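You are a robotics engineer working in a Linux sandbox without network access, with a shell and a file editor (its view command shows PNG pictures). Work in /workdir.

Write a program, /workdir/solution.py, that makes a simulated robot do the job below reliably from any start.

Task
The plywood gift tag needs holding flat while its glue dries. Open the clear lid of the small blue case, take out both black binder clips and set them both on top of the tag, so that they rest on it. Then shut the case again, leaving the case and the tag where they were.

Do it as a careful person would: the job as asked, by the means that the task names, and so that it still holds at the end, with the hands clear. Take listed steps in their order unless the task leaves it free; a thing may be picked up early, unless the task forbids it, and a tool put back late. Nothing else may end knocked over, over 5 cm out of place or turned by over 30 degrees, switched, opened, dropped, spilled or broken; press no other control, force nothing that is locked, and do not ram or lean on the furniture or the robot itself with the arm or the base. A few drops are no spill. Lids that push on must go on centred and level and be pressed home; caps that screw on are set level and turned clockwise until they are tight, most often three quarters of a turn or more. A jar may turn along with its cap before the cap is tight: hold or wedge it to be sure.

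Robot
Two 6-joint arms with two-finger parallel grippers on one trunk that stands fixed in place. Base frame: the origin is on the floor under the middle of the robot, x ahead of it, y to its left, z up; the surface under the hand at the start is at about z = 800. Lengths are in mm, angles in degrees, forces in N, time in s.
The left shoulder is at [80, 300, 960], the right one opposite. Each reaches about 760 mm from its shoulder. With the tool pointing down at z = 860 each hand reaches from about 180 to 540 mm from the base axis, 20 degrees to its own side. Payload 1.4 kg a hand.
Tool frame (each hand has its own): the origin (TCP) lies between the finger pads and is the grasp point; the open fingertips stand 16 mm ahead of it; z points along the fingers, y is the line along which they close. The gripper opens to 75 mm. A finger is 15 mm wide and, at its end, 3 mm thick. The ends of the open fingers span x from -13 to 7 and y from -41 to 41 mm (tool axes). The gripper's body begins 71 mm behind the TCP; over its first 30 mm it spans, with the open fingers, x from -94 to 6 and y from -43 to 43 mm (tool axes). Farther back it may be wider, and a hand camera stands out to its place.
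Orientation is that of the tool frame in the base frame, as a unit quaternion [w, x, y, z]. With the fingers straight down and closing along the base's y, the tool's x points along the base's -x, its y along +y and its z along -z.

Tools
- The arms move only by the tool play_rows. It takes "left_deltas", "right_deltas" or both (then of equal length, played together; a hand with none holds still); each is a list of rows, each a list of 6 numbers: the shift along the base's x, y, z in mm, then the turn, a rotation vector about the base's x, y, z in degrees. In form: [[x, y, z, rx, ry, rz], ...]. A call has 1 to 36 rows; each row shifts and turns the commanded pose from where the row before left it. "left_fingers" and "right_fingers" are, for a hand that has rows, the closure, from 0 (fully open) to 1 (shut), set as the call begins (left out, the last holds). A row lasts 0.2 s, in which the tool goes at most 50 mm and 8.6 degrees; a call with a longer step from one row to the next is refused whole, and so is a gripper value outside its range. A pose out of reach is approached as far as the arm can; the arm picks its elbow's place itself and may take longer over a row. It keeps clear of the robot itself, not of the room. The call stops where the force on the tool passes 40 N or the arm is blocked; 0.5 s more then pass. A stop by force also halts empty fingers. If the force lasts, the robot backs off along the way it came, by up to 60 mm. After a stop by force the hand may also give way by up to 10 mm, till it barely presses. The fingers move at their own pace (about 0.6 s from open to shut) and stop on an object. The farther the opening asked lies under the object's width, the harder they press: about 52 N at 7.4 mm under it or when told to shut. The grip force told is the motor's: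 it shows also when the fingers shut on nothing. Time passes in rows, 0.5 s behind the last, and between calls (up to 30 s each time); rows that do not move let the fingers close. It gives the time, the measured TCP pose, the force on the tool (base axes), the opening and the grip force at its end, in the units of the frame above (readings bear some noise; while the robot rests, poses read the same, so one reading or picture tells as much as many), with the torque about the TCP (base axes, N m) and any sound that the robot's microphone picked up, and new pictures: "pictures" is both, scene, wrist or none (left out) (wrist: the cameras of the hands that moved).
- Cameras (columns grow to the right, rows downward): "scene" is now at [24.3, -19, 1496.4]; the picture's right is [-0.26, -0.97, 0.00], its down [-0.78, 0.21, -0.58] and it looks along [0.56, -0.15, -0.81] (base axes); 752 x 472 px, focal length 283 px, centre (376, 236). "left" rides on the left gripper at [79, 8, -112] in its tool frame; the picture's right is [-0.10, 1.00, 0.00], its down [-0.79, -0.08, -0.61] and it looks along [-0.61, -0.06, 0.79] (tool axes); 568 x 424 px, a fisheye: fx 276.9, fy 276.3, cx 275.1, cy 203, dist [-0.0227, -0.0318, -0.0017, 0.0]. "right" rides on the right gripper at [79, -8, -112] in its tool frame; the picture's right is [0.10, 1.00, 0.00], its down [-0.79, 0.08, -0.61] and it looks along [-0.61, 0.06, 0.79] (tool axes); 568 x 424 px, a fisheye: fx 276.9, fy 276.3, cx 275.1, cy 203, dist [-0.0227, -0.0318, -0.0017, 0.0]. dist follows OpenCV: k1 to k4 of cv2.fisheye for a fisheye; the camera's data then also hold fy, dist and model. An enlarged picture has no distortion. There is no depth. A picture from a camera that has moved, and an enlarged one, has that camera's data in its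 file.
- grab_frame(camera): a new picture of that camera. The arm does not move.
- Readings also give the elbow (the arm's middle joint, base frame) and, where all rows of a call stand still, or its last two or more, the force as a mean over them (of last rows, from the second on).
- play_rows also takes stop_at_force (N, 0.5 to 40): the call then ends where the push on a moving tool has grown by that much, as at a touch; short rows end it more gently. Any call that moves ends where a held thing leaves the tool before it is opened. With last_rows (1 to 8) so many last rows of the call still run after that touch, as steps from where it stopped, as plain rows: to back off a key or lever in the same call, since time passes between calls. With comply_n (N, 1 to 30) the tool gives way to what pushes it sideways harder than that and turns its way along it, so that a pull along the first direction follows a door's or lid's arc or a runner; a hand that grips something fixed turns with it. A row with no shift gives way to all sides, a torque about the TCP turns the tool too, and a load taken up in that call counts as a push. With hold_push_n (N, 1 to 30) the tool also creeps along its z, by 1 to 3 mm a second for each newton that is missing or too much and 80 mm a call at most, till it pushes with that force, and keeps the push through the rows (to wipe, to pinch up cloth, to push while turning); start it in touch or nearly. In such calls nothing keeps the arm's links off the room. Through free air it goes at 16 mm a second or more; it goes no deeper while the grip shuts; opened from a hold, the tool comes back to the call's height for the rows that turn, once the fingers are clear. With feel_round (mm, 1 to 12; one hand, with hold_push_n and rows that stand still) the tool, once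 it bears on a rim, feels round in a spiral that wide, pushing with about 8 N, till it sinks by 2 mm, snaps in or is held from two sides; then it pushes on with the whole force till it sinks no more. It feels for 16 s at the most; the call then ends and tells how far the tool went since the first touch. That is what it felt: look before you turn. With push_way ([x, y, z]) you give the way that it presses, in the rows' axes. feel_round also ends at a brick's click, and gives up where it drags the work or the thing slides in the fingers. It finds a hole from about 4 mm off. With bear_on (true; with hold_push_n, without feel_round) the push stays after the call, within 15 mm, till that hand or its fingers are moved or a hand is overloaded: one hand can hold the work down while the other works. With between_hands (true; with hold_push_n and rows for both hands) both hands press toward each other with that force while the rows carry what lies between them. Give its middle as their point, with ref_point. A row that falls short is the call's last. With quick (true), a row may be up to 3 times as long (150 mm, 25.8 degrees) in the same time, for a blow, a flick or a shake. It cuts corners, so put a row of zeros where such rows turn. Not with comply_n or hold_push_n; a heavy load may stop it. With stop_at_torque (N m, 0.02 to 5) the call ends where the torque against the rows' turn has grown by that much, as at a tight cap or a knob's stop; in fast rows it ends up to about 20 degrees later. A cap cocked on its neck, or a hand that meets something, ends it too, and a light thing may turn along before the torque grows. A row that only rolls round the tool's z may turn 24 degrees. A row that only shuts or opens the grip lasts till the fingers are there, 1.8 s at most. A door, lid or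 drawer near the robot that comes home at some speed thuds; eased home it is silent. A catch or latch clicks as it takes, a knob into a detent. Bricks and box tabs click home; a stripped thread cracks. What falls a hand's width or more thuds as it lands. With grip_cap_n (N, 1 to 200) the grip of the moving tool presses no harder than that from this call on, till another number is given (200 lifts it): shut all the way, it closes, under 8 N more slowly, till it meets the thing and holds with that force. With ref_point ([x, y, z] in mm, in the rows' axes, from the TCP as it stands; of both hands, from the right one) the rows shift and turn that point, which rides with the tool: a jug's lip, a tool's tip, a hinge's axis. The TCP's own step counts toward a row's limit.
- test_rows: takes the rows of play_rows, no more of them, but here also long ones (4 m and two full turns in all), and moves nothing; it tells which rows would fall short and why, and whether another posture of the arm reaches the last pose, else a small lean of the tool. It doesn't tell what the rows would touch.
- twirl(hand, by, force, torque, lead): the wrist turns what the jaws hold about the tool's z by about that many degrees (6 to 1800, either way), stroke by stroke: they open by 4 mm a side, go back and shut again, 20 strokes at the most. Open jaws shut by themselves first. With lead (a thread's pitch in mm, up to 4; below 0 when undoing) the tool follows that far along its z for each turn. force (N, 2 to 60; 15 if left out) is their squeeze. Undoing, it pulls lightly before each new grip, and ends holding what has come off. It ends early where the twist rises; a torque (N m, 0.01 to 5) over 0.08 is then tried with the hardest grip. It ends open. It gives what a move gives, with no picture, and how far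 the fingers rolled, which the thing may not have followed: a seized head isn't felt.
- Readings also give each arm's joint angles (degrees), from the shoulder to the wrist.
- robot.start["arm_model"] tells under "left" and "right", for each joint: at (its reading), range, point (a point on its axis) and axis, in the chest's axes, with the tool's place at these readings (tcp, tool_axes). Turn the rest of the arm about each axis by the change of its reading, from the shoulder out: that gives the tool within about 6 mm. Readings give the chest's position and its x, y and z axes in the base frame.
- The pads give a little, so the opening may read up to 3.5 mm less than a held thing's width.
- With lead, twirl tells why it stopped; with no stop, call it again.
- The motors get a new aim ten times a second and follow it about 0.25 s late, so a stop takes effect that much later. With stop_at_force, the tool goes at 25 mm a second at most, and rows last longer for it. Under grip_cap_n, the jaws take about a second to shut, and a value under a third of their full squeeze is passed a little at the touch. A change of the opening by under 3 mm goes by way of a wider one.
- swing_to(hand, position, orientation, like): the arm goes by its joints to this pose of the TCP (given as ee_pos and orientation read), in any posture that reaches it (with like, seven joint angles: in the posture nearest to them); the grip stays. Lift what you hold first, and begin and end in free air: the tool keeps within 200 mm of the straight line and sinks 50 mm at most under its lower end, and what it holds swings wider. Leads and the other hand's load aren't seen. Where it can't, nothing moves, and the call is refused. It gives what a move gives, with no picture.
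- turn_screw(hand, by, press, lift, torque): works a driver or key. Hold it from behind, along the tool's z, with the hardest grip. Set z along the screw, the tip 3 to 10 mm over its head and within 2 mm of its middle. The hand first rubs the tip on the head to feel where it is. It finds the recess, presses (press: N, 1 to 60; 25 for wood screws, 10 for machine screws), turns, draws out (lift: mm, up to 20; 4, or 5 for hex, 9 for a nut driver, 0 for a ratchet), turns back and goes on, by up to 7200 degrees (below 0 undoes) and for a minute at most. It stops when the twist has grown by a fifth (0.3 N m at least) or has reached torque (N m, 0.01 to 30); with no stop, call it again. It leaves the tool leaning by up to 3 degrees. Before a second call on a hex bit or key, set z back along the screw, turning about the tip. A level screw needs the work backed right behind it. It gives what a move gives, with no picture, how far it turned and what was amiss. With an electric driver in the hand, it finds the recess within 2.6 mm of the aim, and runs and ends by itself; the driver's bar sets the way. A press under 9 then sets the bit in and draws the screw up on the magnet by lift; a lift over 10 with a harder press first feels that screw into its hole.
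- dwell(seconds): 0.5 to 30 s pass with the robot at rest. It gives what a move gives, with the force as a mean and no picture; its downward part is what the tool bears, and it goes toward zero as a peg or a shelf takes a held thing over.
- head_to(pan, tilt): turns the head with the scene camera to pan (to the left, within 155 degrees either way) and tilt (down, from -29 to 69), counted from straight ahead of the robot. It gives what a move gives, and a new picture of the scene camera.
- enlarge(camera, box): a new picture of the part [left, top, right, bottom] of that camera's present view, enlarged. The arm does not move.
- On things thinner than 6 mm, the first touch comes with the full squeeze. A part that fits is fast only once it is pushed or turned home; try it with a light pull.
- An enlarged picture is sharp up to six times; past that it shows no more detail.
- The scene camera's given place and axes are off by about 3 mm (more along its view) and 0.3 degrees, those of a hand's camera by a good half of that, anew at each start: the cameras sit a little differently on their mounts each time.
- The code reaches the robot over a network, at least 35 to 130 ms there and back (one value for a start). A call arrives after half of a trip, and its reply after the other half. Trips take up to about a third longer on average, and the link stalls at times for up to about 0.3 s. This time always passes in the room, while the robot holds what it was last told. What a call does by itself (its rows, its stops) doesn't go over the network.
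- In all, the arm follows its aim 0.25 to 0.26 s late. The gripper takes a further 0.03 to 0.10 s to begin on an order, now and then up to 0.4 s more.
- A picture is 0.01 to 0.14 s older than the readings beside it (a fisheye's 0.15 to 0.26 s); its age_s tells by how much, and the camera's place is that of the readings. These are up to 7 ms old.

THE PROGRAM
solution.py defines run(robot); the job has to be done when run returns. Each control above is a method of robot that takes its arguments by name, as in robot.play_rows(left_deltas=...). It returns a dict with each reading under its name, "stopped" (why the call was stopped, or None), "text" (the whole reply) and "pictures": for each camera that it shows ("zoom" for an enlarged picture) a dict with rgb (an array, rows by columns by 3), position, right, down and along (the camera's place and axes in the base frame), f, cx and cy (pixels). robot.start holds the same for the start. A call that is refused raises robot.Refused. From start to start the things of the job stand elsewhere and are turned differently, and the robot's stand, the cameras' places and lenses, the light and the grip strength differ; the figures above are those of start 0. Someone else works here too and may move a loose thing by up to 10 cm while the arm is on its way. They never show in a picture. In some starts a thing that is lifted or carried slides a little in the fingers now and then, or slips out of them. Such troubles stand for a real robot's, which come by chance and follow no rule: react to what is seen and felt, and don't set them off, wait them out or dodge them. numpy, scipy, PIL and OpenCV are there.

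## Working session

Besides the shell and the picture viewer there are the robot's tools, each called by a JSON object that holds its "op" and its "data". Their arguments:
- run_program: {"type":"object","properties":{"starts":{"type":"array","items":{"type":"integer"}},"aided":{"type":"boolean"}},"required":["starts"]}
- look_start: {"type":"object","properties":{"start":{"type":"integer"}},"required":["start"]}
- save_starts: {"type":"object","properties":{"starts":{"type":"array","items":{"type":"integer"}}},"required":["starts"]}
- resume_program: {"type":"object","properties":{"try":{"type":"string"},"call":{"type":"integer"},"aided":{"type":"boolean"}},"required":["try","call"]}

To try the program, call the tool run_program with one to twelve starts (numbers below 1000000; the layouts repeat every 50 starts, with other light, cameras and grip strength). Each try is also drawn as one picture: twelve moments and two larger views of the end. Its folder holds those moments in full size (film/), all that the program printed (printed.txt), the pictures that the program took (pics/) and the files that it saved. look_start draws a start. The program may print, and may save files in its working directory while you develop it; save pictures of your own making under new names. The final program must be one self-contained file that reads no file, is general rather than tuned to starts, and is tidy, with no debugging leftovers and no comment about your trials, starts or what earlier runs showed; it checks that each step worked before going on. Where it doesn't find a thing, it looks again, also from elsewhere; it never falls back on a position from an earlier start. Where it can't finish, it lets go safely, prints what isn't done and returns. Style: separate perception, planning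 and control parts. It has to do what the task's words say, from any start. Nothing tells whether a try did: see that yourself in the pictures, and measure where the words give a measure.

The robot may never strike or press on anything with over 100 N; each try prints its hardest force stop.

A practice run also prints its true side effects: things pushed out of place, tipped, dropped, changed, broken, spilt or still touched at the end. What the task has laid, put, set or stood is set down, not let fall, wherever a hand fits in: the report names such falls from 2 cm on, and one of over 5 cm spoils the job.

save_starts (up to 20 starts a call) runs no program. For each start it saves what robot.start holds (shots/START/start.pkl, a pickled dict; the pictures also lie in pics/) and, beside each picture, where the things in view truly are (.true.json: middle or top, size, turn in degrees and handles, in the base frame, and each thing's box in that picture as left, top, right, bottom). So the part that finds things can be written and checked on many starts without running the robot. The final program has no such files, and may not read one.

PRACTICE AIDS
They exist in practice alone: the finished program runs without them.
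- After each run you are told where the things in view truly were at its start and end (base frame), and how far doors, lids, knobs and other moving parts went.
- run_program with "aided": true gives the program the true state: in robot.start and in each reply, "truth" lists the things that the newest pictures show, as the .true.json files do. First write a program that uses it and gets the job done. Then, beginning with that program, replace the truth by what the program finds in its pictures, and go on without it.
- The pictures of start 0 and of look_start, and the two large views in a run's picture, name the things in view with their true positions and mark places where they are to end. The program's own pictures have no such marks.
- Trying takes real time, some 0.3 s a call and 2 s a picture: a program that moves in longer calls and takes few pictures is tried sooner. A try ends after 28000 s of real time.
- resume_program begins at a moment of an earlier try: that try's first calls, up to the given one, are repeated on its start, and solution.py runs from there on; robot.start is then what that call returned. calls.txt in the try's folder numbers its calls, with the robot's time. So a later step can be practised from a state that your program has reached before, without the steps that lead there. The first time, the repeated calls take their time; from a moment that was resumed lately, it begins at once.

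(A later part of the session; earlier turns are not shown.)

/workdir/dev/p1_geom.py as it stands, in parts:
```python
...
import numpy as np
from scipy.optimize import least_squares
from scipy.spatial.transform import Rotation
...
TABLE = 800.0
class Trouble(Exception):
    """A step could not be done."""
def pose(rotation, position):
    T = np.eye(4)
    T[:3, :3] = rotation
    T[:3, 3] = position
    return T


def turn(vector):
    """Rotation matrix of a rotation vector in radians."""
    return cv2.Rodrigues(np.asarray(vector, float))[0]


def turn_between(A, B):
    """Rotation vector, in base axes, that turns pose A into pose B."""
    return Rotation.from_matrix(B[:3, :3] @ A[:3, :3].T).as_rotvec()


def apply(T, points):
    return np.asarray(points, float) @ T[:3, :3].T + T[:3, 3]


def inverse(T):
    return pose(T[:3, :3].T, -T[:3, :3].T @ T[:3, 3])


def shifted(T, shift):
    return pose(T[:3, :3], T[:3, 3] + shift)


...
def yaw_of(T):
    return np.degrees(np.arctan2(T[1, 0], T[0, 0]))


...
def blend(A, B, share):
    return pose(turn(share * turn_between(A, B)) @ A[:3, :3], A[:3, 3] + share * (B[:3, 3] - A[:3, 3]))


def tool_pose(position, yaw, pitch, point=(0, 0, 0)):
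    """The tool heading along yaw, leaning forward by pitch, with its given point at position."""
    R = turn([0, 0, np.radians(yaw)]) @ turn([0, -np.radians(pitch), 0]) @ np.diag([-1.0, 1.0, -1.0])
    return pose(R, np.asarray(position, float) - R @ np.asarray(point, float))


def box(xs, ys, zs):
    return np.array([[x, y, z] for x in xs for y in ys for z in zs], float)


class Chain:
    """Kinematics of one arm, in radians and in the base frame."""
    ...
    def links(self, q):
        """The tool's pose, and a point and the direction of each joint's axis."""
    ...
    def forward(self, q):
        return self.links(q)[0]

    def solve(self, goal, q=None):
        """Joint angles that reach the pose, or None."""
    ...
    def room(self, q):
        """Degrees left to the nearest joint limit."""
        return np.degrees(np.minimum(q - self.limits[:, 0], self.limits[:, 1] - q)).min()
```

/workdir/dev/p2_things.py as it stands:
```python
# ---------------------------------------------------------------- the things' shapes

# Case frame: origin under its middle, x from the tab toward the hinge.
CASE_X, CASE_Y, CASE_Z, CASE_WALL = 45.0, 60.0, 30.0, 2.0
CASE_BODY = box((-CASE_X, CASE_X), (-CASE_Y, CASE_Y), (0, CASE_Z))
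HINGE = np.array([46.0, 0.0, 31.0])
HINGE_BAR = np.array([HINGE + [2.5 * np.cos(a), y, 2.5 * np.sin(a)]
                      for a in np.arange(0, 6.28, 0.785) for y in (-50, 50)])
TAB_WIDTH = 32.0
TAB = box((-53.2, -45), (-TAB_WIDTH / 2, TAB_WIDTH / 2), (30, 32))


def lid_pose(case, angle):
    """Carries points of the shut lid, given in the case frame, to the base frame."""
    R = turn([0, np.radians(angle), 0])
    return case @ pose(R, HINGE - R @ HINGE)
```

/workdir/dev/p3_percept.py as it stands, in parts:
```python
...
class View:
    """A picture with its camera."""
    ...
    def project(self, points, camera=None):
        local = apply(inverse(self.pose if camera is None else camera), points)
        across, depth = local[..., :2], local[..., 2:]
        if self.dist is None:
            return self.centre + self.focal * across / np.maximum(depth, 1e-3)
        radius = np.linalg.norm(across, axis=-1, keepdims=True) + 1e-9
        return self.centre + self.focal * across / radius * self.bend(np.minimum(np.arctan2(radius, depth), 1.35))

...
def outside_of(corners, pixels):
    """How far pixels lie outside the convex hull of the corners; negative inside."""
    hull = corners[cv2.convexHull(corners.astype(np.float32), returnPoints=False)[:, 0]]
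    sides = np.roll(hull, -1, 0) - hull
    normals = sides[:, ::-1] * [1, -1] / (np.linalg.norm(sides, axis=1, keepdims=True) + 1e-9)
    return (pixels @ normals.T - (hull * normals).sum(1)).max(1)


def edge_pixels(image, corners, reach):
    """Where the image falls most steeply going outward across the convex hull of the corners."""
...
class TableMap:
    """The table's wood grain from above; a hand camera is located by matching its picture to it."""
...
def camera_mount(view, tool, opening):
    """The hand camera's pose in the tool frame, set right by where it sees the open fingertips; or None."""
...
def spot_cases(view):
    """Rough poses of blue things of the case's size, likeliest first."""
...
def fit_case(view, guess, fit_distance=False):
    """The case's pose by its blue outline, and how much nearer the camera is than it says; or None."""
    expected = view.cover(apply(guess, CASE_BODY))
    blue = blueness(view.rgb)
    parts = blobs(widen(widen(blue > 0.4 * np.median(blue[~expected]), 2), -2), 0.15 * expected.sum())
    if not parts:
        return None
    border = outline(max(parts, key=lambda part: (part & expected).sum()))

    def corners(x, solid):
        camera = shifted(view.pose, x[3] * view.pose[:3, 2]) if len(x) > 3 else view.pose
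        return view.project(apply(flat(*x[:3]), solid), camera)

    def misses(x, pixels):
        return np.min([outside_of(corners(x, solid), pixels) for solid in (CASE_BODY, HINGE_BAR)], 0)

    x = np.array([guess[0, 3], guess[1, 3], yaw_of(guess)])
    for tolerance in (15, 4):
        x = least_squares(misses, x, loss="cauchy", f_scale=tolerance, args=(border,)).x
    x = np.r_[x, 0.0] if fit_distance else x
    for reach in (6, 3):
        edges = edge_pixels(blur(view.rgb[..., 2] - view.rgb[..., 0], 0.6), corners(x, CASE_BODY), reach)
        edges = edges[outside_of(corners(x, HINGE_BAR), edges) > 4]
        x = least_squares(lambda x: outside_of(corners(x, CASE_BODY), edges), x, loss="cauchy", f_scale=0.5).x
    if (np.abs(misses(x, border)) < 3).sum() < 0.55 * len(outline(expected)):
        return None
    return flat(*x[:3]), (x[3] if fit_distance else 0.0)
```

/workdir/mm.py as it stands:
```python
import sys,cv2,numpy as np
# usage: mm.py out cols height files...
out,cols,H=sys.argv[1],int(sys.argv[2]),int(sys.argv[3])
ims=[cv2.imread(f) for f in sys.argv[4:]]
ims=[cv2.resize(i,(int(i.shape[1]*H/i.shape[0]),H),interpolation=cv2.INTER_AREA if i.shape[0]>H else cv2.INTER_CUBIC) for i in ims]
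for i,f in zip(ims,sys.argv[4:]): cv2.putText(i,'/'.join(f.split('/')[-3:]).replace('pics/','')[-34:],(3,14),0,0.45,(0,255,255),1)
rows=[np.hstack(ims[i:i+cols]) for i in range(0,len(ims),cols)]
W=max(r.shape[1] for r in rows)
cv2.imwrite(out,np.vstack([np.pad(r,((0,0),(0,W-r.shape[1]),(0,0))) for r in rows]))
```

View /workdir/m.png

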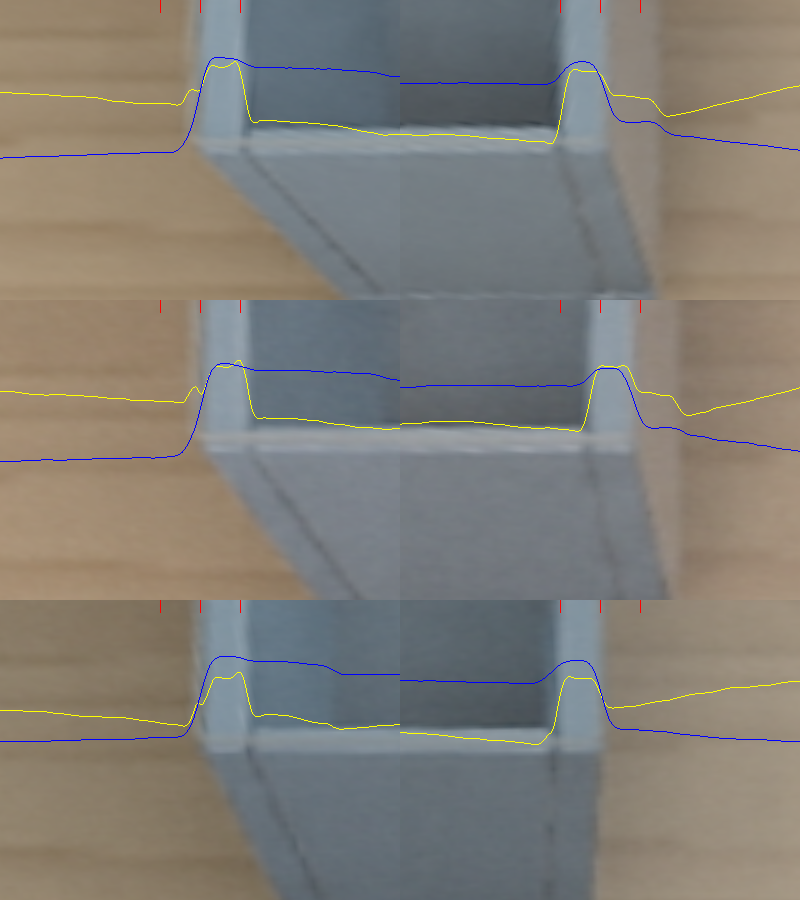

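```bash
cd /workdir/dev; python3 - <<'E'
s=open('p3_percept.py').read()
a=s.index("    for reach in (6, 3):"); b=s.index("    if (np.abs(misses(x, border))")
s=s[:a]+'''    for reach in (6, 3):
        edges = edge_pixels(-view.rgb.sum(2), corners(x, CASE_MOUTH), reach)
        x = least_squares(lambda x: outside_of(corners(x, CASE_MOUTH), edges), x, loss="cauchy", f_scale=0.5).x
'''+s[b:]
open('p3_percept.py','w').write(s)
s=open('p2_things.py').read()
s=s.replace("30.0, 2.0\n","30.0, 2.2\n").replace("HINGE = np","CASE_MOUTH = box((CASE_WALL - CASE_X, CASE_X - CASE_WALL), (CASE_WALL - CASE_Y, CASE_Y - CASE_WALL), (CASE_Z,))\nHINGE = np")
open('p2_things.py','w').write(s)
E
python3 t9.py | tail -6
cat > p5_control.py <<'E'
# ---------------------------------------------------------------- control: one arm

FULL_OPENING = 75.0


class Arm:
    """Moves a hand to true poses: allows for the joints' friction and for the error in its readings."""

    LAG = np.radians([0.28, 0.7, 0.55, 0.42, 0.42, 0.42])
    LEVER = np.array([500, 500, 400, 240, 200, 60.0])

    def __init__(self, robot, hand):
        self.robot, self.hand = robot, hand
        self.chain = Chain(robot.start, hand)
        self.joints = self.chain.rest
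        self.read(robot.start)
        self.command, self.way = self.joints, np.zeros(6)
        self.mount = None
        self.sightings, self.fault, self.leftover = [], np.zeros(9), (np.eye(3), np.zeros(3))

    def read(self, reply):
        w, x, y, z = reply[f"{self.hand}_orientation"]
        self.reading = pose(Rotation.from_quat([x, y, z, w]).as_matrix(), reply[f"{self.hand}_ee_pos"])
        told = np.radians(np.array(reply[f"{self.hand}_joint angles"])[self.chain.used])
        solved = self.chain.solve(self.reading, told)
        self.joints = told if solved is None else solved
        self.opening = reply[f"{self.hand}_grip_width"]
        self.force = np.array(reply[f"{self.hand}_force"])

    # The true pose is that of the arm with an offset in each joint and a shift of the whole.

    def modelled(self, joints, fault):
        return shifted(self.chain.forward(joints + fault[:6]), fault[6:])

    def true_pose(self):
        T = self.modelled(self.joints, self.fault)
        return pose(self.leftover[0] @ T[:3, :3], T[:3, 3] + self.leftover[1])

    def joints_for(self, goal, near=None):
        """The joint readings at which the tool truly stands at the goal, or None."""
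        T = pose(self.leftover[0].T @ goal[:3, :3], goal[:3, 3] - self.leftover[1] - self.fault[6:])
        joints = self.chain.solve(T, (self.joints if near is None else near) + self.fault[:6])
        return None if joints is None or self.chain.room(joints - self.fault[:6]) < 2 else joints - self.fault[:6]

    def learn(self, seen):
        """Takes in where the tool was truly seen to stand."""
        self.sightings.append((self.joints, seen))

        def misses(fault):
            pairs = [(self.modelled(joints, fault), T) for joints, T in self.sightings[-12:]]
            return np.r_[np.ravel([np.r_[T[:3, 3] - M[:3, 3], 200 * turn_between(M, T)] for M, T in pairs]),
                         fault[:6] / np.radians([0.7, 0.7, 1, 3, 3, 3]), fault[6:] / 15]

        self.fault = least_squares(misses, self.fault, loss="soft_l1", x_scale=[0.01] * 6 + [3] * 3).x
        model = self.modelled(self.joints, self.fault)
        self.leftover = (turn(turn_between(model, seen)), seen[:3, 3] - model[:3, 3])

    def play(self, commands, opening=None, **options):
        """Plays one row for each set of joint angles; tells why it stopped early, if it did."""
        poses = [self.chain.forward(self.command)]
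        for joints in commands:
            A, B = poses[-1], self.chain.forward(joints)
            parts = 1 + int(max(np.linalg.norm(B[:3, 3] - A[:3, 3]) / 48, np.linalg.norm(turn_between(A, B)) / 0.145))
            poses += [blend(A, B, (k + 1) / parts) for k in range(parts)]
        rows = [np.r_[B[:3, 3] - A[:3, 3], np.degrees(turn_between(A, B))].tolist() for A, B in zip(poses, poses[1:])]
        if opening is not None:
            options[f"{self.hand}_fingers"] = float(np.clip(1 - opening / FULL_OPENING, 0, 1))
        for first in range(0, len(rows), 36):
            reply = self.robot.play_rows(**{f"{self.hand}_deltas": rows[first:first + 36]}, **options)
            self.read(reply)
            if reply["stopped"]:
                self.command, self.way = self.joints, np.zeros(6)
                return reply["stopped"]
        self.command = commands[-1]
        return None

    def follow(self, path, **options):
        """Goes through true poses, one a row, with each joint's command ahead by what its friction holds back."""
        joints, mark, commands = self.joints, self.joints, []
        for goal in path:
            joints = self.joints_for(goal, joints)
            if joints is None:
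                raise Trouble(f"the {self.hand} hand cannot reach {goal[:3, 3].round()}")
            moved = np.abs(joints - mark) * self.LEVER > 0.25
            self.way = np.where(moved, np.sign(joints - mark), self.way)
            mark = np.where(moved, joints, mark)
            commands.append(joints + self.LAG * self.way)
        return self.play(commands, **options)

    def line(self, goal, pace):
        """Poses on the straight way to the goal, at most pace mm apart, easing off at the end."""
        start = self.true_pose()
        length = max(np.linalg.norm(goal[:3, 3] - start[:3, 3]), 220 * np.linalg.norm(turn_between(start, goal)))
        left, step, path = 0.0, min(pace, 1.5), []
        while not path or left < length:
            path.append(blend(start, goal, 1 - left / max(length, 1e-6)))
            left, step = left + step, min(pace, 2.2 * step)
        return path[::-1]

    def move(self, goal, pace=28, **options):
        return self.follow(self.line(goal, pace), **options)

    def settle(self, goal, tolerance=0.7, tries=4):
        """Nudges the joints that rest short of the goal or beyond it; tells how far off the tool remains."""
        for _ in range(tries):
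            if np.linalg.norm(goal[:3, 3] - self.true_pose()[:3, 3]) < tolerance:
                break
            joints = self.joints_for(goal)
            if joints is None:
                break
            miss = joints - self.joints
            off = np.abs(miss) * self.LEVER > 0.45 * tolerance
            back = off & (np.sign(miss) != self.way)
            command = np.where(back, joints + 0.9 * self.LAG * np.sign(miss), self.command + miss * off)
            command = np.clip(command, joints - 2 * self.LAG, joints + 2 * self.LAG)
            self.way = np.where(off, np.sign(miss), self.way)
            if self.play([(self.command + command) / 2, command]):
                break
        return np.linalg.norm(goal[:3, 3] - self.true_pose()[:3, 3])

    def grip(self, opening, cap=200, rows=4):
        self.play([self.command] * rows, opening, grip_cap_n=cap)
        return self.opening


E
cat > dbg.py <<'E'
import pickle,time as _time
def say(*a):
    with open('say.txt','a') as f: print(*[np.round(x,1) if isinstance(x,(np.ndarray,float)) else x for x in a],file=f)
class Spy:
    def __init__(s,robot):
        s.r=robot; s.start=robot.start; s.Refused=robot.Refused; s.log=[('start',{},robot.start)]
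    def __getattr__(s,n):
        def f(**k):
            r=getattr(s.r,n)(**k); s.log.append((n,k,r))
            if r.get('stopped'): say('  #%d STOP'%(len(s.log)-1),r['stopped'])
            for l in r['text'].split('\n'):
                if 'sound' in l or 'heard' in l: say('  #%d'%(len(s.log)-1),l)
            return r
        return f
    def dump(s): pickle.dump(s.log,open('log.pkl','wb'))
np.set_printoptions(precision=1,suppress=True,linewidth=200)
E
cat > e3.py <<'E'
class Eyes:
    def __init__(s,robot):
        s.robot=robot; s.advance=0.; s.scene=View(robot.head_to(pan=0,tilt=56)['pictures']['scene'])
    def zoom(s,points):
        px=s.scene.project(points); h,w=s.scene.rgb.shape[:2]
        lo=np.maximum(px.min(0),0); hi=np.minimum(px.max(0),[w,h])
        s.pic=s.robot.enlarge(camera='scene',box=[int(lo[0]),int(lo[1]),int(hi[0]),int(hi[1])])['pictures']['zoom']
        return View(s.pic,s.advance)
    def survey(s):
        s.map=TableMap([s.zoom(box(xs,ys,(TABLE,))) for xs in ((270,490),(480,700)) for ys in ((-380,-10),(-10,350))])
    def calib(s,arm):
        v=View(s.robot.enlarge(camera=arm.hand,box=[175,125,380,215])['pictures']['zoom'])
        arm.mount=camera_mount(v,arm.reading,arm.opening); say('mount',arm.hand,arm.mount[:3,3])
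    def locate(s,arm):
        v=View(s.robot.grab_frame(camera=arm.hand)['pictures'][arm.hand])
        P=arm.true_pose(); T,n=s.map.locate(v,P@arm.mount); T=T@inverse(arm.mount)
        say('locate',arm.hand,'n',n,'at',T[:3,3],'vs pred',T[:3,3]-P[:3,3],np.degrees(turn_between(P,T)))
        if n>40: arm.learn(T)
    def truth(s):
        r=s.robot.grab_frame(camera='scene')
        say('  truth #%d'%len(s.robot.log),[(t['name'][-4:],t['centre'],t.get('now',t.get('yaw')),t.get('tilt')) for t in r.get('truth',[]) if 'clip' in t['name'] or 'tag' in t['name']])
def go(arm,T,pace=28,**k):
    arm.move(T,pace,**k); e0=arm.true_pose()[:3,3]-T[:3,3]; n=len(arm.robot.log); arm.settle(T); say('go',T[:3,3],'err',e0,'->',arm.true_pose()[:3,3]-T[:3,3],len(arm.robot.log)-n,'F',arm.force)
def job(robot):
    E=Eyes(robot); L=Arm(robot,'left'); R=Arm(robot,'right')
    E.calib(L);E.calib(R)
    g=spot_cases(E.scene)[0]
    around=lambda c: apply(c,box((-70,70),(-90,90),(0,32)))
    c,E.advance=fit_case(E.zoom(around(g)),g,True); say('case',c[:3,3],yaw_of(c),E.advance)
    E.survey()
    yaw=yaw_of(c); P=(0,0,12.5); tab=np.array([-51.5,0,31])
    go(L,tool_pose(apply(c,tab+[-40,110,70]),yaw,10,P)); E.locate(L)
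    go(L,tool_pose(apply(c,tab+[0,0,60]),yaw,35,P),opening=46); E.locate(L)
    go(L,tool_pose(apply(c,tab+[-6,0,18]),yaw,20,P)); E.locate(L)
    go(L,tool_pose(apply(c,tab+[-3,0,0]),yaw,20,P),6); E.locate(L)
    go(L,tool_pose(apply(c,tab),yaw,20,P),6); E.locate(L)
    robot.enlarge(camera='left',box=[200,110,350,230])
    say('grip',L.grip(0,10,7))
    robot.enlarge(camera='left',box=[200,110,350,230]); E.truth()
    def at(a): return tool_pose(apply(lid_pose(c,a),tab),yaw,20+30*max(0,a-30)/90,P)
    for a0,a1,n in ((0,10,8),(10,40,10)):
        L.follow([at(a) for a in np.linspace(a0,a1,n+1)[1:]]); say('arc',a1,L.true_pose()[:3,3]-at(a1)[:3,3],L.force,L.opening); E.truth()
        robot.enlarge(camera='left',box=[200,110,350,230])
    L.grip(46); E.truth(); robot.dwell(seconds=3); E.truth()
    E.zoom(around(c))
def run(robot):
    r=Spy(robot)
    try: job(r)
    finally: r.dump()
E
cat p1_geom.py p2_things.py p3_percept.py p5_control.py dbg.py e3.py > ../solution.py
```

```text
0 [435.2  98.8 800. ] 0.1416215696360608 1.228408557232099
0 [435.2  99.  800. ] 0.17589085798631132 0.7970082529944569
1 [533.1 105.3 800. ] 0.21000163775554476 7.745413745863343
1 [533.3 104.9 800. ] 0.21686302739088745 9.436030984291943
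7 [486.2  51.9 800. ] -0.17847554405408886 -2.7678978762645174
7 [486.   51.8 800. ] -0.1945498015284276 -1.7348349316949527
```

{"op": "run_program", "data": {"starts": [0], "aided": true}}

```text
start 0: the program ran to its end; ended at 38 s after 44 calls; force stops 0; side effects: none; picture: runs/006_start0/film.png
truly, at the start (base frame, mm): clip case lid middle [434.0, 100.0, 831.0], turned to -0.0 degrees (shut 0.0, open 120.0); binder clip middle [435.0, 125.0, 811.0], turned -85.0 degrees; plywood gift tag middle [443.0, -176.0, 801.0], turned -169.0 degrees; binder clip middle [435.0, 75.0, 811.0], turned -85.0 degrees; clip case middle [435.0, 100.0, 815.0], turned -90.0 degrees; grey ink pad lid middle [579.0, -472.0, 820.0], turned 2.0 degrees; grey ink pad middle [579.0, -472.0, 814.0], turned 2.0 degrees; embosser crank middle [657.0, 325.0, 870.0], turned to 0.0 degrees (shut 0.0, open 360.0); stamps drawer middle [498.0, 365.0, 618.0], slid to 0.0 (shut 0.0, open 340.0); masking tape strip middle [692.0, -324.0, 813.0], turned -90.0 degrees; card panel middle [717.0, -216.0, 810.0], its own corners [[646.0, -163.0, 810.0], [648.0, -272.0, 810.0], [789.0, -269.0, 810.0], [787.0, -160.0, 810.0]], 100% lying open; scrap paper sheet middle [748.0, -238.0, 809.0], its own corners [[639.0, -156.0, 809.0], [640.0, -321.0, 809.0], [857.0, -320.0, 809.0], [856.0, -154.0, 809.0]], 100% lying open; stamping press middle [748.0, -240.0, 812.0], turned -90.0 degrees; background stamp middle [720.0, -463.0, 817.0], turned -89.0 degrees; glass craft mat middle [758.0, -294.0, 802.0], turned -90.0 degrees; stamping press lid middle [749.0, -446.0, 812.0], turned to 181.0 degrees (shut 0.0, open 181.0)
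truly, at the end (base frame, mm): clip case lid middle [439.0, 99.0, 831.0], turned to -0.0 degrees (shut 0.0, open 120.0); binder clip middle [440.0, 124.0, 811.0], turned -85.0 degrees; plywood gift tag middle [443.0, -176.0, 801.0], turned -169.0 degrees; binder clip middle [440.0, 74.0, 811.0], turned -85.0 degrees; clip case middle [440.0, 99.0, 815.0], turned -90.0 degrees; grey ink pad lid middle [579.0, -472.0, 820.0], turned 2.0 degrees; grey ink pad middle [579.0, -472.0, 814.0], turned 2.0 degrees; masking tape strip middle [692.0, -324.0, 813.0], turned -90.0 degrees; card panel middle [717.0, -216.0, 810.0], its own corners [[646.0, -163.0, 810.0], [648.0, -272.0, 810.0], [789.0, -269.0, 810.0], [787.0, -160.0, 810.0]], 100% lying open; embosser crank middle [657.0, 325.0, 870.0], turned to 0.0 degrees (shut 0.0, open 360.0); lilac ink pad middle [709.0, -54.0, 814.0], turned -105.0 degrees; scrap paper sheet middle [748.0, -238.0, 809.0], its own corners [[639.0, -156.0, 809.0], [640.0, -321.0, 809.0], [857.0, -320.0, 809.0], [856.0, -154.0, 809.0]], 100% lying open; stamping press middle [748.0, -240.0, 812.0], turned -90.0 degrees; background stamp middle [720.0, -463.0, 817.0], turned -89.0 degrees; glass craft mat middle [758.0, -294.0, 802.0], turned -90.0 degrees; stamping press lid middle [749.0, -446.0, 812.0], turned to 181.0 degrees (shut 0.0, open 181.0)
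truly, parts that move: clip case lid turns from 0 (shut) to 120 (open) degrees: -0 at the start, -0 to 37.9 on the way, -0 at the end; embosser crank turns from 0 (shut) to 360 (open) degrees: 0 at the start, 0 to 0 on the way, 0 at the end; stamps drawer slides from 0 (shut) to 340 (open) mm: 0 at the start, 0 to 0 on the way, 0 at the end; stamping press lid turns from 0 (shut) to 181 (open) degrees: 181 at the start, 181 to 181 on the way, 181 at the end
```

```bash
cd /workdir; cat runs/006_start0/say.txt; python3 mm.py m.png 3 480 $(ls runs/006_start0/pics/*zoom.png | tail -5) $(ls runs/006_start0/pics/*left.png | tail -1)
```

```text
mount left [  79.5    8.5 -112.5]
mount right [  77.7   -7.4 -109.1]
case [436.4  98.4 800. ] 0.1 3.3
go [342.5 208.2 913.3] err [-0.1  0.6 -0.1] -> [-0.1  0.6 -0.1] 0 F [2.9 0.2 0.6]
locate left n 221.5 at [344.  211.8 913. ] vs pred [ 1.6  3.  -0.2] [2.4 1.1 0.9]
go [377.8  98.2 901.2] err [-0.9  0.1 -3.1] -> [ 1.5 -2.4  0.6] 4 F [ 3.1 -2.2  0. ]
locate left n 163.8 at [378.6  95.8 900.6] vs pred [-0.6 -0.  -1.2] [ 0.1  0.  -0. ]
go [374.7  98.2 860.7] err [-0.   0.9 -0.2] -> [-0.1 -0.3  0.4] 1 F [ 0.7  0.5 -0.7]
locate left n 245.7 at [375.1  97.7 861.9] vs pred [ 0.5 -0.3  0.7] [-0.  -0.  -0.2]
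go [377.7  98.2 842.7] err [-1.1  1.  -1.1] -> [-1.6  0.1 -1.2] 4 F [-2.8  2.3 -0.5]
locate left n 249.5 at [376.5  98.1 841.6] vs pred [ 0.5 -0.2  0.1] [0.  0.1 0.1]
go [380.7  98.3 842.7] err [ 1.1 -1.1  0.6] -> [-0.6 -0.1 -0.2] 2 F [ 2.5 -1.3 -0.8]
locate left n 247.3 at [379.7  97.9 842.1] vs pred [-0.4 -0.2 -0.4] [ 0.1 -0.  -0.1]
grip 31.6
  truth #34 [(' lid', [435.0, 100.0, 831.0], 0.0, None), ('clip', [436.0, 125.0, 811.0], -85.0, 0), (' tag', [443.0, -176.0, 801.0], -169.0, 0), ('clip', [436.0, 75.0, 811.0], -85.0, 0), ('case', [437.0, 100.0, 815.0], -90.0, 0)]
arc 10 [-2.6  1.7 -2.4] [-2.6  1.5 -4.4] 31.7
  truth #36 [(' lid', [433.0, 100.0, 839.0], 9.1, None), ('clip', [434.0, 125.0, 811.0], -85.0, 0), (' tag', [443.0, -176.0, 801.0], -169.0, 0), ('clip', [434.0, 76.0, 811.0], -85.0, 0), ('case', [434.0, 100.0, 815.0], -90.0, 0)]
arc 40 [-2.5 -0.3 -3.1] [ 0.2  0.5 -2.8] 31.7
  truth #39 [(' lid', [448.0, 99.0, 865.0], 37.9, None), ('clip', [442.0, 124.0, 814.0], -85.0, 5), (' tag', [443.0, -176.0, 801.0], -169.0, 0), ('clip', [442.0, 75.0, 814.0], -85.0, 5), ('case', [443.0, 99.0, 819.0], -90.0, 5)]
  #40 heard: thud
  truth #42 [(' lid', [439.0, 99.0, 831.0], -0.0, None), ('clip', [440.0, 124.0, 811.0], -85.0, 0), (' tag', [443.0, -176.0, 801.0], -169.0, 0), ('clip', [440.0, 74.0, 811.0], -85.0, 0), ('case', [440.0, 99.0, 815.0], -90.0, 0)]
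  truth #44 [(' lid', [439.0, 99.0, 831.0], -0.0, None), ('clip', [440.0, 124.0, 811.0], -85.0, 0), (' tag', [443.0, -176.0, 801.0], -169.0, 0), ('clip', [440.0, 74.0, 811.0], -85.0, 0), ('case', [440.0, 99.0, 815.0], -90.0, 0)]
```

View /workdir/m.png

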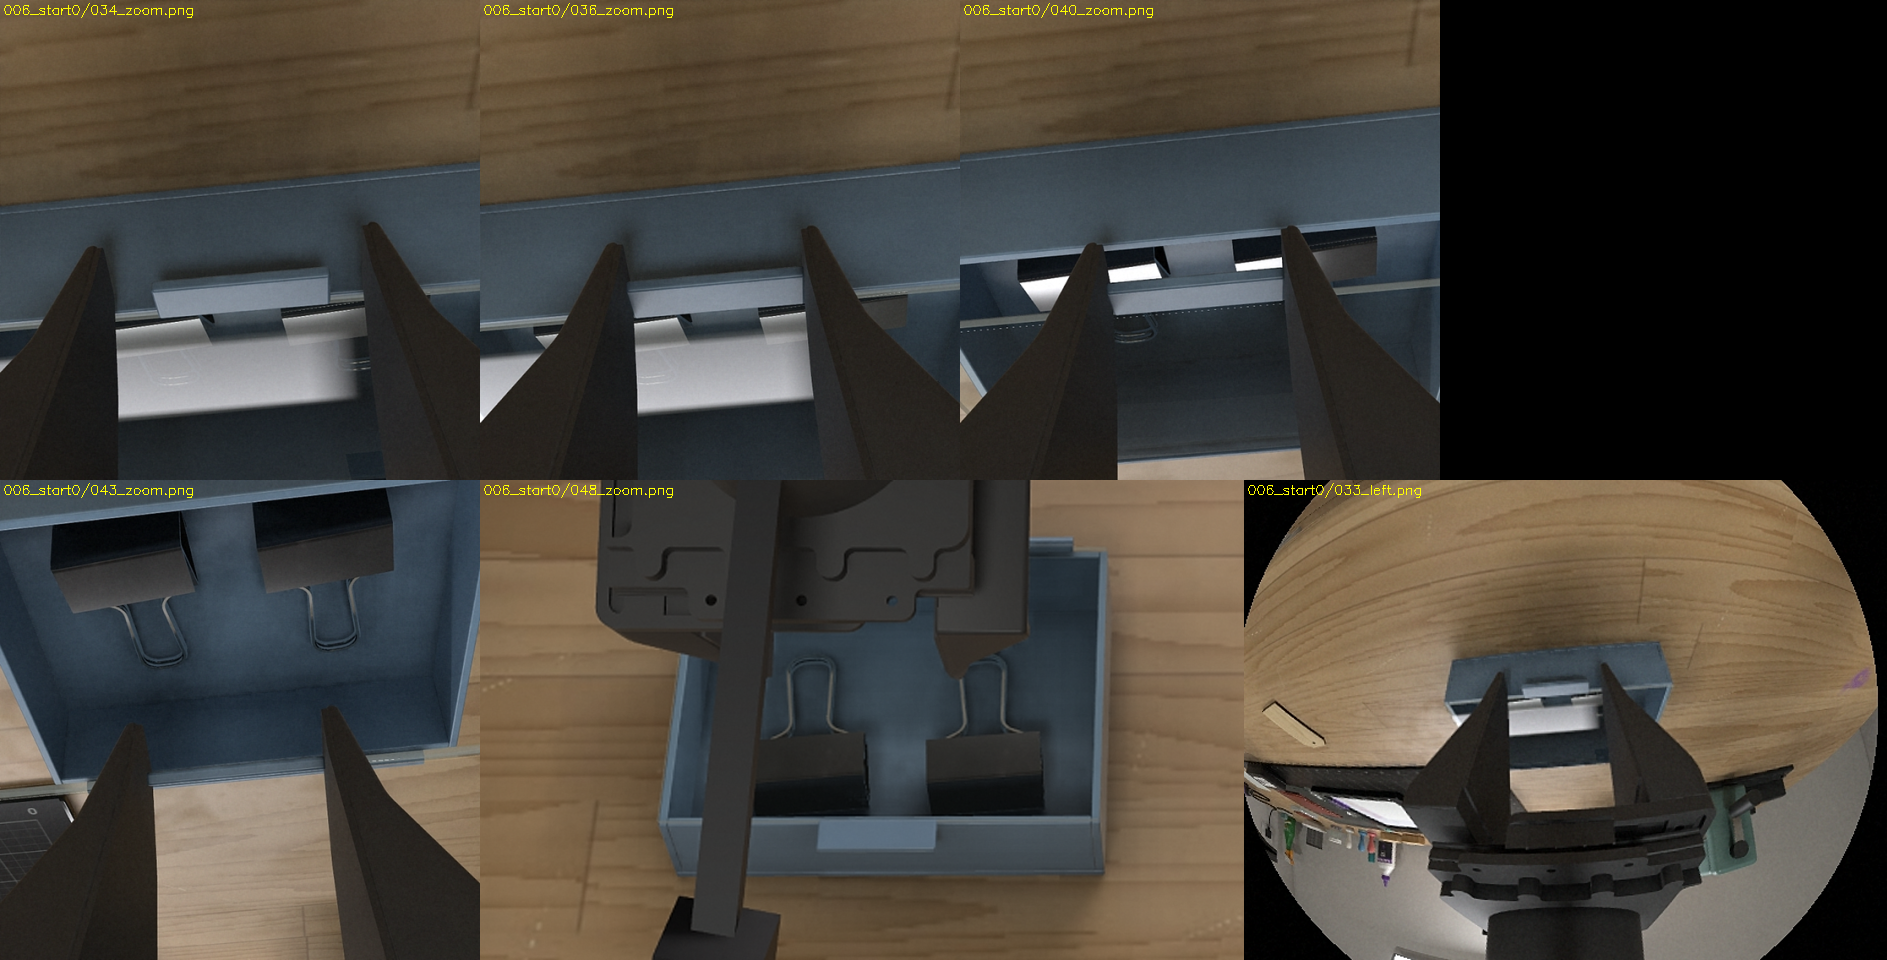

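```bash
cd /workdir/dev; cat > e4.py <<'E'
def job(robot):
    L=Arm(robot,'left')
    L.move(tool_pose((470,100,900),0,25))
    q0=L.joints.copy()
    def pr(tag): say(tag,' '.join('%+.2f/%+.2f'%(a,b) for a,b in zip(np.degrees(L.command-q0),np.degrees(L.joints-q0))))
    for sg in (1,-1):
        for k in range(9):
            L.play([L.command+sg*np.radians(0.2)]*2); pr('step')
    for sg in (1,-1):
        for sp in (0.1,0.1,0.25,0.25,0.5,0.5,1,1):
            L.play([L.command+sg*np.radians(sp)*(k+1) for k in range(int(max(3,2/sp)))]); say('ramp',sg*sp,np.degrees(L.command-L.joints).round(2).tolist())
            if sp==0.5: robot.dwell(seconds=2); 
    # dither
    for amp in (1.0,1.0,1.4,1.4):
        t=L.joints+np.radians(0.3)
        L.play([t+np.radians(amp)*a for a in (1,-0.9,0.8,-0.65,0.5,-0.35,0.2,0)]); say('dither',amp,np.degrees(t-L.joints).round(2).tolist())
def run(robot):
    r=Spy(robot)
    try: job(r)
    finally: r.dump()
E
cat p1_geom.py p2_things.py p3_percept.py p5_control.py dbg.py e4.py > ../solution.py
```

```text
(no output)
```

{"op": "run_program", "data": {"starts": [1], "aided": true}}

```text
start 1: the program ran to its end; ended at 75 s after 43 calls; force stops 0; side effects: none; picture: runs/007_start1/film.png
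truly, at the start (base frame, mm): clip case lid middle [534.0, 100.0, 831.0], turned to -0.0 degrees (shut 0.0, open 120.0); binder clip middle [535.0, 125.0, 811.0], turned -85.0 degrees; plywood gift tag middle [460.0, -156.0, 801.0], turned -79.0 degrees; binder clip middle [535.0, 75.0, 811.0], turned -85.0 degrees; clip case middle [535.0, 100.0, 815.0], turned -90.0 degrees; grey ink pad lid middle [679.0, -472.0, 820.0], turned 2.0 degrees; grey ink pad middle [679.0, -472.0, 814.0], turned 2.0 degrees; stamps drawer middle [598.0, 365.0, 618.0], slid to 0.0 (shut 0.0, open 340.0); embosser crank middle [757.0, 325.0, 870.0], turned to 0.0 degrees (shut 0.0, open 360.0); masking tape strip middle [792.0, -324.0, 813.0], turned -90.0 degrees; inks drawer middle [598.0, 365.0, 514.0], slid to 0.0 (shut 0.0, open 340.0); card panel middle [817.0, -216.0, 810.0], its own corners [[746.0, -163.0, 810.0], [748.0, -272.0, 810.0], [889.0, -269.0, 810.0], [887.0, -160.0, 810.0]], 100% lying open
truly, at the end (base frame, mm): clip case lid middle [534.0, 100.0, 831.0], turned to -0.0 degrees (shut 0.0, open 120.0); binder clip middle [535.0, 125.0, 811.0], turned -85.0 degrees; plywood gift tag middle [460.0, -156.0, 801.0], turned -79.0 degrees; binder clip middle [535.0, 75.0, 811.0], turned -85.0 degrees; clip case middle [535.0, 100.0, 815.0], turned -90.0 degrees; grey ink pad lid middle [679.0, -472.0, 820.0], turned 2.0 degrees; grey ink pad middle [679.0, -472.0, 814.0], turned 2.0 degrees; embosser crank middle [757.0, 325.0, 870.0], turned to 0.0 degrees (shut 0.0, open 360.0); lilac ink pad middle [809.0, -54.0, 814.0], turned -105.0 degrees; masking tape strip middle [792.0, -324.0, 813.0], turned -90.0 degrees; card panel middle [817.0, -216.0, 810.0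], its own corners [[746.0, -163.0, 810.0], [748.0, -272.0, 810.0], [889.0, -269.0, 810.0], [887.0, -160.0, 810.0]], 100% lying open; embossing folder leaf middle [900.0, 199.0, 852.0], turned to -0.0 degrees (shut 0.0, open 112.0); embosser platform middle [900.0, 199.0, 846.0], slid to 0.0 (shut 0.0, open 252.0); stamps drawer middle [598.0, 365.0, 618.0], slid to 0.0 (shut 0.0, open 340.0)
truly, parts that move: clip case lid turns from 0 (shut) to 120 (open) degrees: -0 at the start, -0 to -0 on the way, -0 at the end; stamps drawer slides from 0 (shut) to 340 (open) mm: 0 at the start, 0 to 0 on the way, 0 at the end; embosser crank turns from 0 (shut) to 360 (open) degrees: 0 at the start, 0 to 0 on the way, 0 at the end; inks drawer slides from 0 (shut) to 340 (open) mm: 0 at the start, 0 to 0 on the way, 0 at the end; embossing folder leaf turns from 0 (shut) to 112 (open) degrees: -0 at the start, -0 to -0 on the way, -0 at the end; embosser platform slides from 0 (shut) to 252 (open) mm: 0 at the start, 0 to 0 on the way, 0 at the end
```

```bash
cd /workdir; cat runs/007_start1/say.txt
```

```text
step +0.27/+0.14 +0.55/+0.02 +0.00/+0.23 -0.22/-0.49 +0.46/+0.03 +0.20/-0.01
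step +0.47/+0.17 +0.75/+0.06 +0.20/+0.36 -0.02/-0.28 +0.66/+0.04 +0.40/+0.30
step +0.67/+0.58 +0.95/+0.53 +0.40/+0.50 +0.18/+0.01 +0.86/+0.47 +0.60/+0.36
step +0.87/+0.69 +1.15/+0.63 +0.60/+0.73 +0.38/+0.30 +1.06/+0.64 +0.80/+0.74
step +1.07/+0.89 +1.35/+0.76 +0.80/+0.96 +0.58/+0.12 +1.26/+0.74 +1.00/+0.82
step +1.27/+1.13 +1.55/+0.76 +1.00/+1.32 +0.78/+0.21 +1.46/+1.05 +1.20/+0.71
step +1.47/+1.21 +1.75/+0.94 +1.20/+1.31 +0.98/+0.47 +1.66/+1.11 +1.40/+1.30
step +1.67/+1.50 +1.95/+1.25 +1.40/+1.49 +1.18/+0.69 +1.86/+1.43 +1.60/+1.26
step +1.87/+1.73 +2.15/+1.53 +1.60/+1.52 +1.38/+1.25 +2.06/+1.75 +1.80/+1.66
step +1.67/+1.71 +1.95/+1.53 +1.40/+1.56 +1.18/+1.05 +1.86/+1.71 +1.60/+1.75
step +1.47/+1.62 +1.75/+1.59 +1.20/+1.37 +0.98/+1.16 +1.66/+1.68 +1.40/+1.66
step +1.27/+1.50 +1.55/+1.51 +1.00/+1.40 +0.78/+0.68 +1.46/+1.70 +1.20/+1.70
step +1.07/+1.17 +1.35/+1.55 +0.80/+1.02 +0.58/+0.81 +1.26/+1.36 +1.00/+1.17
step +0.87/+1.01 +1.15/+1.61 +0.60/+0.91 +0.38/+0.59 +1.06/+1.33 +0.80/+1.10
step +0.67/+0.73 +0.95/+1.46 +0.40/+0.89 +0.18/+0.21 +0.86/+0.82 +0.60/+0.73
step +0.47/+0.78 +0.75/+1.45 +0.20/+0.77 -0.02/+0.04 +0.66/+1.01 +0.40/+0.84
step +0.27/+0.45 +0.55/+1.33 +0.00/+0.38 -0.22/-0.08 +0.46/+0.60 +0.20/+0.74
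step +0.07/+0.33 +0.35/+1.20 -0.20/+0.31 -0.42/-0.40 +0.26/+0.62 +0.00/+0.33
ramp 0.1 [0.13, 0.68, -0.13, 0.21, 0.28, 0.09]
ramp 0.1 [0.15, 0.55, -0.02, -0.32, 0.42, 0.21]
ramp 0.2 [0.19, 0.83, -0.16, 0.75, 0.34, 0.52]
ramp 0.2 [0.43, 1.87, 1.38, 1.0, -0.73, 0.24]
ramp 0.5 [0.7, 4.07, 2.74, 2.93, -2.22, 0.51]
ramp 0.5 [0.6, 5.89, 3.96, 4.64, -4.92, -0.15]
ramp 1 [0.43, 8.1, 5.72, 7.87, -8.95, -0.68]
ramp 1 [0.2, 10.52, 7.03, 11.33, -14.03, -1.91]
  #30 STOP stopped in row 1 (left hand): the arm was blocked (hand on something outside); the commanded pose is now the measured one
ramp -0.1 [0.0, 0.0, 0.0, 0.0, 0.0, 0.0]
ramp -0.1 [0.09, -1.25, -0.71, -0.98, 1.36, 0.43]
ramp -0.2 [0.04, -1.4, -0.68, -1.29, 1.33, 0.43]
ramp -0.2 [0.28, -1.11, -1.19, -1.29, 1.47, 0.58]
ramp -0.5 [0.09, -1.14, -0.94, -1.77, 1.15, 0.26]
ramp -0.5 [0.17, -0.78, -1.43, -1.47, 1.24, 0.67]
ramp -1 [0.32, -0.92, -1.17, -1.9, 1.2, 0.88]
ramp -1 [0.25, -0.62, -0.6, -2.46, 1.2, 0.62]
dither 1.0 [0.41, 0.18, -0.99, -1.86, 1.7, 1.25]
dither 1.0 [0.45, 0.28, -0.51, -1.62, 1.59, 1.07]
dither 1.4 [0.56, -0.24, -0.56, -1.85, 1.6, 1.29]
dither 1.4 [0.26, -0.08, -0.57, -1.73, 1.16, 1.11]
```

```bash
cd /workdir/dev; sed -i 's/import least_squares$/import least_squares, nnls/' p1_geom.py; python3 - <<'E'
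s=open('p5_control.py').read()
s=s.replace("LAG = np.radians([0.28, 0.7, 0.55, 0.42, 0.42, 0.42])","LAG = np.radians([0.2, 0.7, 0.35, 0.3, 0.35, 0.3])")
s=s.replace("""        self.mount = None
""","""        self.lag, self.droop = self.LAG.copy(), np.zeros(6)
        self.mount = None
""")
s=s.replace("""                self.command, self.way = self.joints, np.zeros(6)
                return""","""                self.command, self.way, self.droop = self.joints, np.zeros(6), np.zeros(6)
                return""")
a=s.index("    def follow("); b=s.index("    def line(")
s=s[:a]+'''    def follow(self, path, **options):
        """Goes through true poses, one a row, with each joint's command ahead by what its friction holds back."""
        start = joints = mark = self.joints
        way, commands = self.way, []
        for goal in path:
            joints = self.joints_for(goal, joints)
            if joints is None:
                raise Trouble(f"the {self.hand} hand cannot reach {goal[:3, 3].round()}")
            moved = np.abs(joints - mark) * self.LEVER > 0.25
            way, mark = np.where(moved, np.sign(joints - mark), way), np.where(moved, joints, mark)
            commands.append(joints + self.droop + self.lag * way)
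        self.way = way
        stopped = self.play(commands, **options)
        if not stopped:
            surprise = np.clip(joints - self.joints, -self.LAG, self.LAG) * (np.abs(self.joints - start) > 0.01)
            self.droop = self.droop + 0.35 * surprise
            self.lag = np.clip(self.lag + 0.2 * surprise * way, 0.5 * self.LAG, 1.7 * self.LAG)
        return stopped

'''+s[b:]
a=s.index("    def settle("); b=s.index("    def grip(")
s=s[:a]+'''    def settle(self, goal, tolerance=0.6, tries=5):
        """Closes what is left of the way, with joints that need not reverse if it can; tells how far off it ends."""
        for _ in range(tries):
            miss = goal[:3, 3] - self.true_pose()[:3, 3]
            if np.linalg.norm(miss) < tolerance:
                break
            tool, points, axes = self.chain.links(self.joints)
            way = np.where(self.way == 0, 1, self.way)
            J = np.cross(axes, tool[:3, 3] - points).T * way
            costs = np.diag([35.0] * 6 + [100.0] * 6)
            onward, back = nnls(np.vstack([np.hstack([J, -J]), costs]), np.r_[miss, np.zeros(12)])[0].reshape(2, 6)
            reverse = back * self.LEVER > 0.5
            command = self.command + way * (onward - reverse * (back + 1.7 * self.lag))
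            command = self.joints + self.droop + np.clip(command - self.joints - self.droop, -0.035, 0.035)
            self.way = np.where(reverse, -way, way)
            if self.play([self.command + share * (command - self.command) for share in (0.5, 0.85, 1)]):
                break
        return np.linalg.norm(goal[:3, 3] - self.true_pose()[:3, 3])

'''+s[b:]
open('p5_control.py','w').write(s)
s=open('e3.py').read()
a=s.index("    yaw=yaw_of(c); P="); b=s.index("def run(")
s=s[:a]+'''    yaw=yaw_of(c); P=(0,0,12.5); tab=np.array([-53.5,0,31])
    go(L,tool_pose(apply(c,tab+[-40,110,70]),yaw,10,P)); E.locate(L)
    go(L,tool_pose(apply(c,tab+[0,0,60]),yaw,35,P),opening=46); E.locate(L)
    go(L,tool_pose(apply(c,tab+[-6,0,18]),yaw,25,P)); E.locate(L)
    go(L,tool_pose(apply(c,tab+[-3,0,0]),yaw,25,P),6); E.locate(L)
    go(L,tool_pose(apply(c,tab),yaw,25,P),6); 
    say('grip',L.grip(0,3,8),robot.log[-1][2]['left_grip_force'])
    robot.enlarge(camera='left',box=[200,110,350,230]); E.truth()
    def at(a): return tool_pose(apply(lid_pose(c,a),tab),yaw,25+25*max(0,a-60)/60,P)
    for a0,a1,n in ((0,10,6),(10,40,12),(40,70,12),(70,95,12),(95,117,12)):
        L.follow([at(a) for a in np.linspace(a0,a1,n+1)[1:]]); say('arc',a1,L.true_pose()[:3,3]-at(a1)[:3,3],L.force,L.opening,robot.log[-1][2]['left_grip_force']); E.truth()
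        robot.enlarge(camera='left',box=[200,110,350,230]); E.locate(L)
    L.grip(46); E.truth()
    T=L.true_pose(); go(L,shifted(T,[-10,0,30])); go(L,tool_pose((380,280,960),0,20)); E.truth()
    E.zoom(apply(c,box((-70,120),(-90,90),(0,130))))
'''+s[b:]
open('e3.py','w').write(s)
E
cat p1_geom.py p2_things.py p3_percept.py p5_control.py dbg.py e3.py > ../solution.py
```

```text
(no output)
```

{"op": "run_program", "data": {"starts": [1], "aided": true}}

```text
start 1: the program ran to its end; ended at 76 s after 74 calls; force stops 0; side effects: clip case was pushed out of place; picture: runs/008_start1/film.png
truly, at the start (base frame, mm): clip case lid middle [534.0, 100.0, 831.0], turned to -0.0 degrees (shut 0.0, open 120.0); binder clip middle [535.0, 125.0, 811.0], turned -85.0 degrees; plywood gift tag middle [460.0, -156.0, 801.0], turned -79.0 degrees; binder clip middle [535.0, 75.0, 811.0], turned -85.0 degrees; clip case middle [535.0, 100.0, 815.0], turned -90.0 degrees; grey ink pad lid middle [679.0, -472.0, 820.0], turned 2.0 degrees; grey ink pad middle [679.0, -472.0, 814.0], turned 2.0 degrees; stamps drawer middle [598.0, 365.0, 618.0], slid to 0.0 (shut 0.0, open 340.0); embosser crank middle [757.0, 325.0, 870.0], turned to 0.0 degrees (shut 0.0, open 360.0); masking tape strip middle [792.0, -324.0, 813.0], turned -90.0 degrees; inks drawer middle [598.0, 365.0, 514.0], slid to 0.0 (shut 0.0, open 340.0); card panel middle [817.0, -216.0, 810.0], its own corners [[746.0, -163.0, 810.0], [748.0, -272.0, 810.0], [889.0, -269.0, 810.0], [887.0, -160.0, 810.0]], 100% lying open
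truly, at the end (base frame, mm): clip case lid middle [642.0, 97.0, 878.0], turned to 79.8 degrees (shut 0.0, open 120.0); binder clip middle [601.0, 122.0, 811.0], turned -84.0 degrees; plywood gift tag middle [460.0, -156.0, 801.0], turned -79.0 degrees; binder clip middle [601.0, 72.0, 811.0], turned -85.0 degrees; clip case middle [603.0, 97.0, 815.0], turned -90.0 degrees; grey ink pad lid middle [679.0, -472.0, 820.0], turned 2.0 degrees; grey ink pad middle [679.0, -472.0, 814.0], turned 2.0 degrees; embosser crank middle [757.0, 325.0, 870.0], turned to 0.0 degrees (shut 0.0, open 360.0); masking tape strip middle [792.0, -324.0, 813.0], turned -90.0 degrees; stamps drawer middle [598.0, 365.0, 618.0], slid to 0.0 (shut 0.0, open 340.0); card panel middle [817.0, -216.0, 810.0], its own corners [[746.0, -163.0, 810.0], [748.0, -272.0, 810.0], [889.0, -269.0, 810.0], [887.0, -160.0, 810.0]], 100% lying open
truly, parts that move: clip case lid turns from 0 (shut) to 120 (open) degrees: -0 at the start, -0 to 81.8 on the way, 79.8 at the end; stamps drawer slides from 0 (shut) to 340 (open) mm: 0 at the start, 0 to 0 on the way, 0 at the end; embosser crank turns from 0 (shut) to 360 (open) degrees: 0 at the start, 0 to 0 on the way, 0 at the end; inks drawer slides from 0 (shut) to 340 (open) mm: 0 at the start, 0 to 0 on the way, 0 at the end; embossing folder leaf turns from 0 (shut) to 112 (open) degrees: -0 at the start, -0 to -0 on the way, -0 at the end; embosser platform slides from 0 (shut) to 252 (open) mm: 0 at the start, 0 to 0 on the way, 0 at the end
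```

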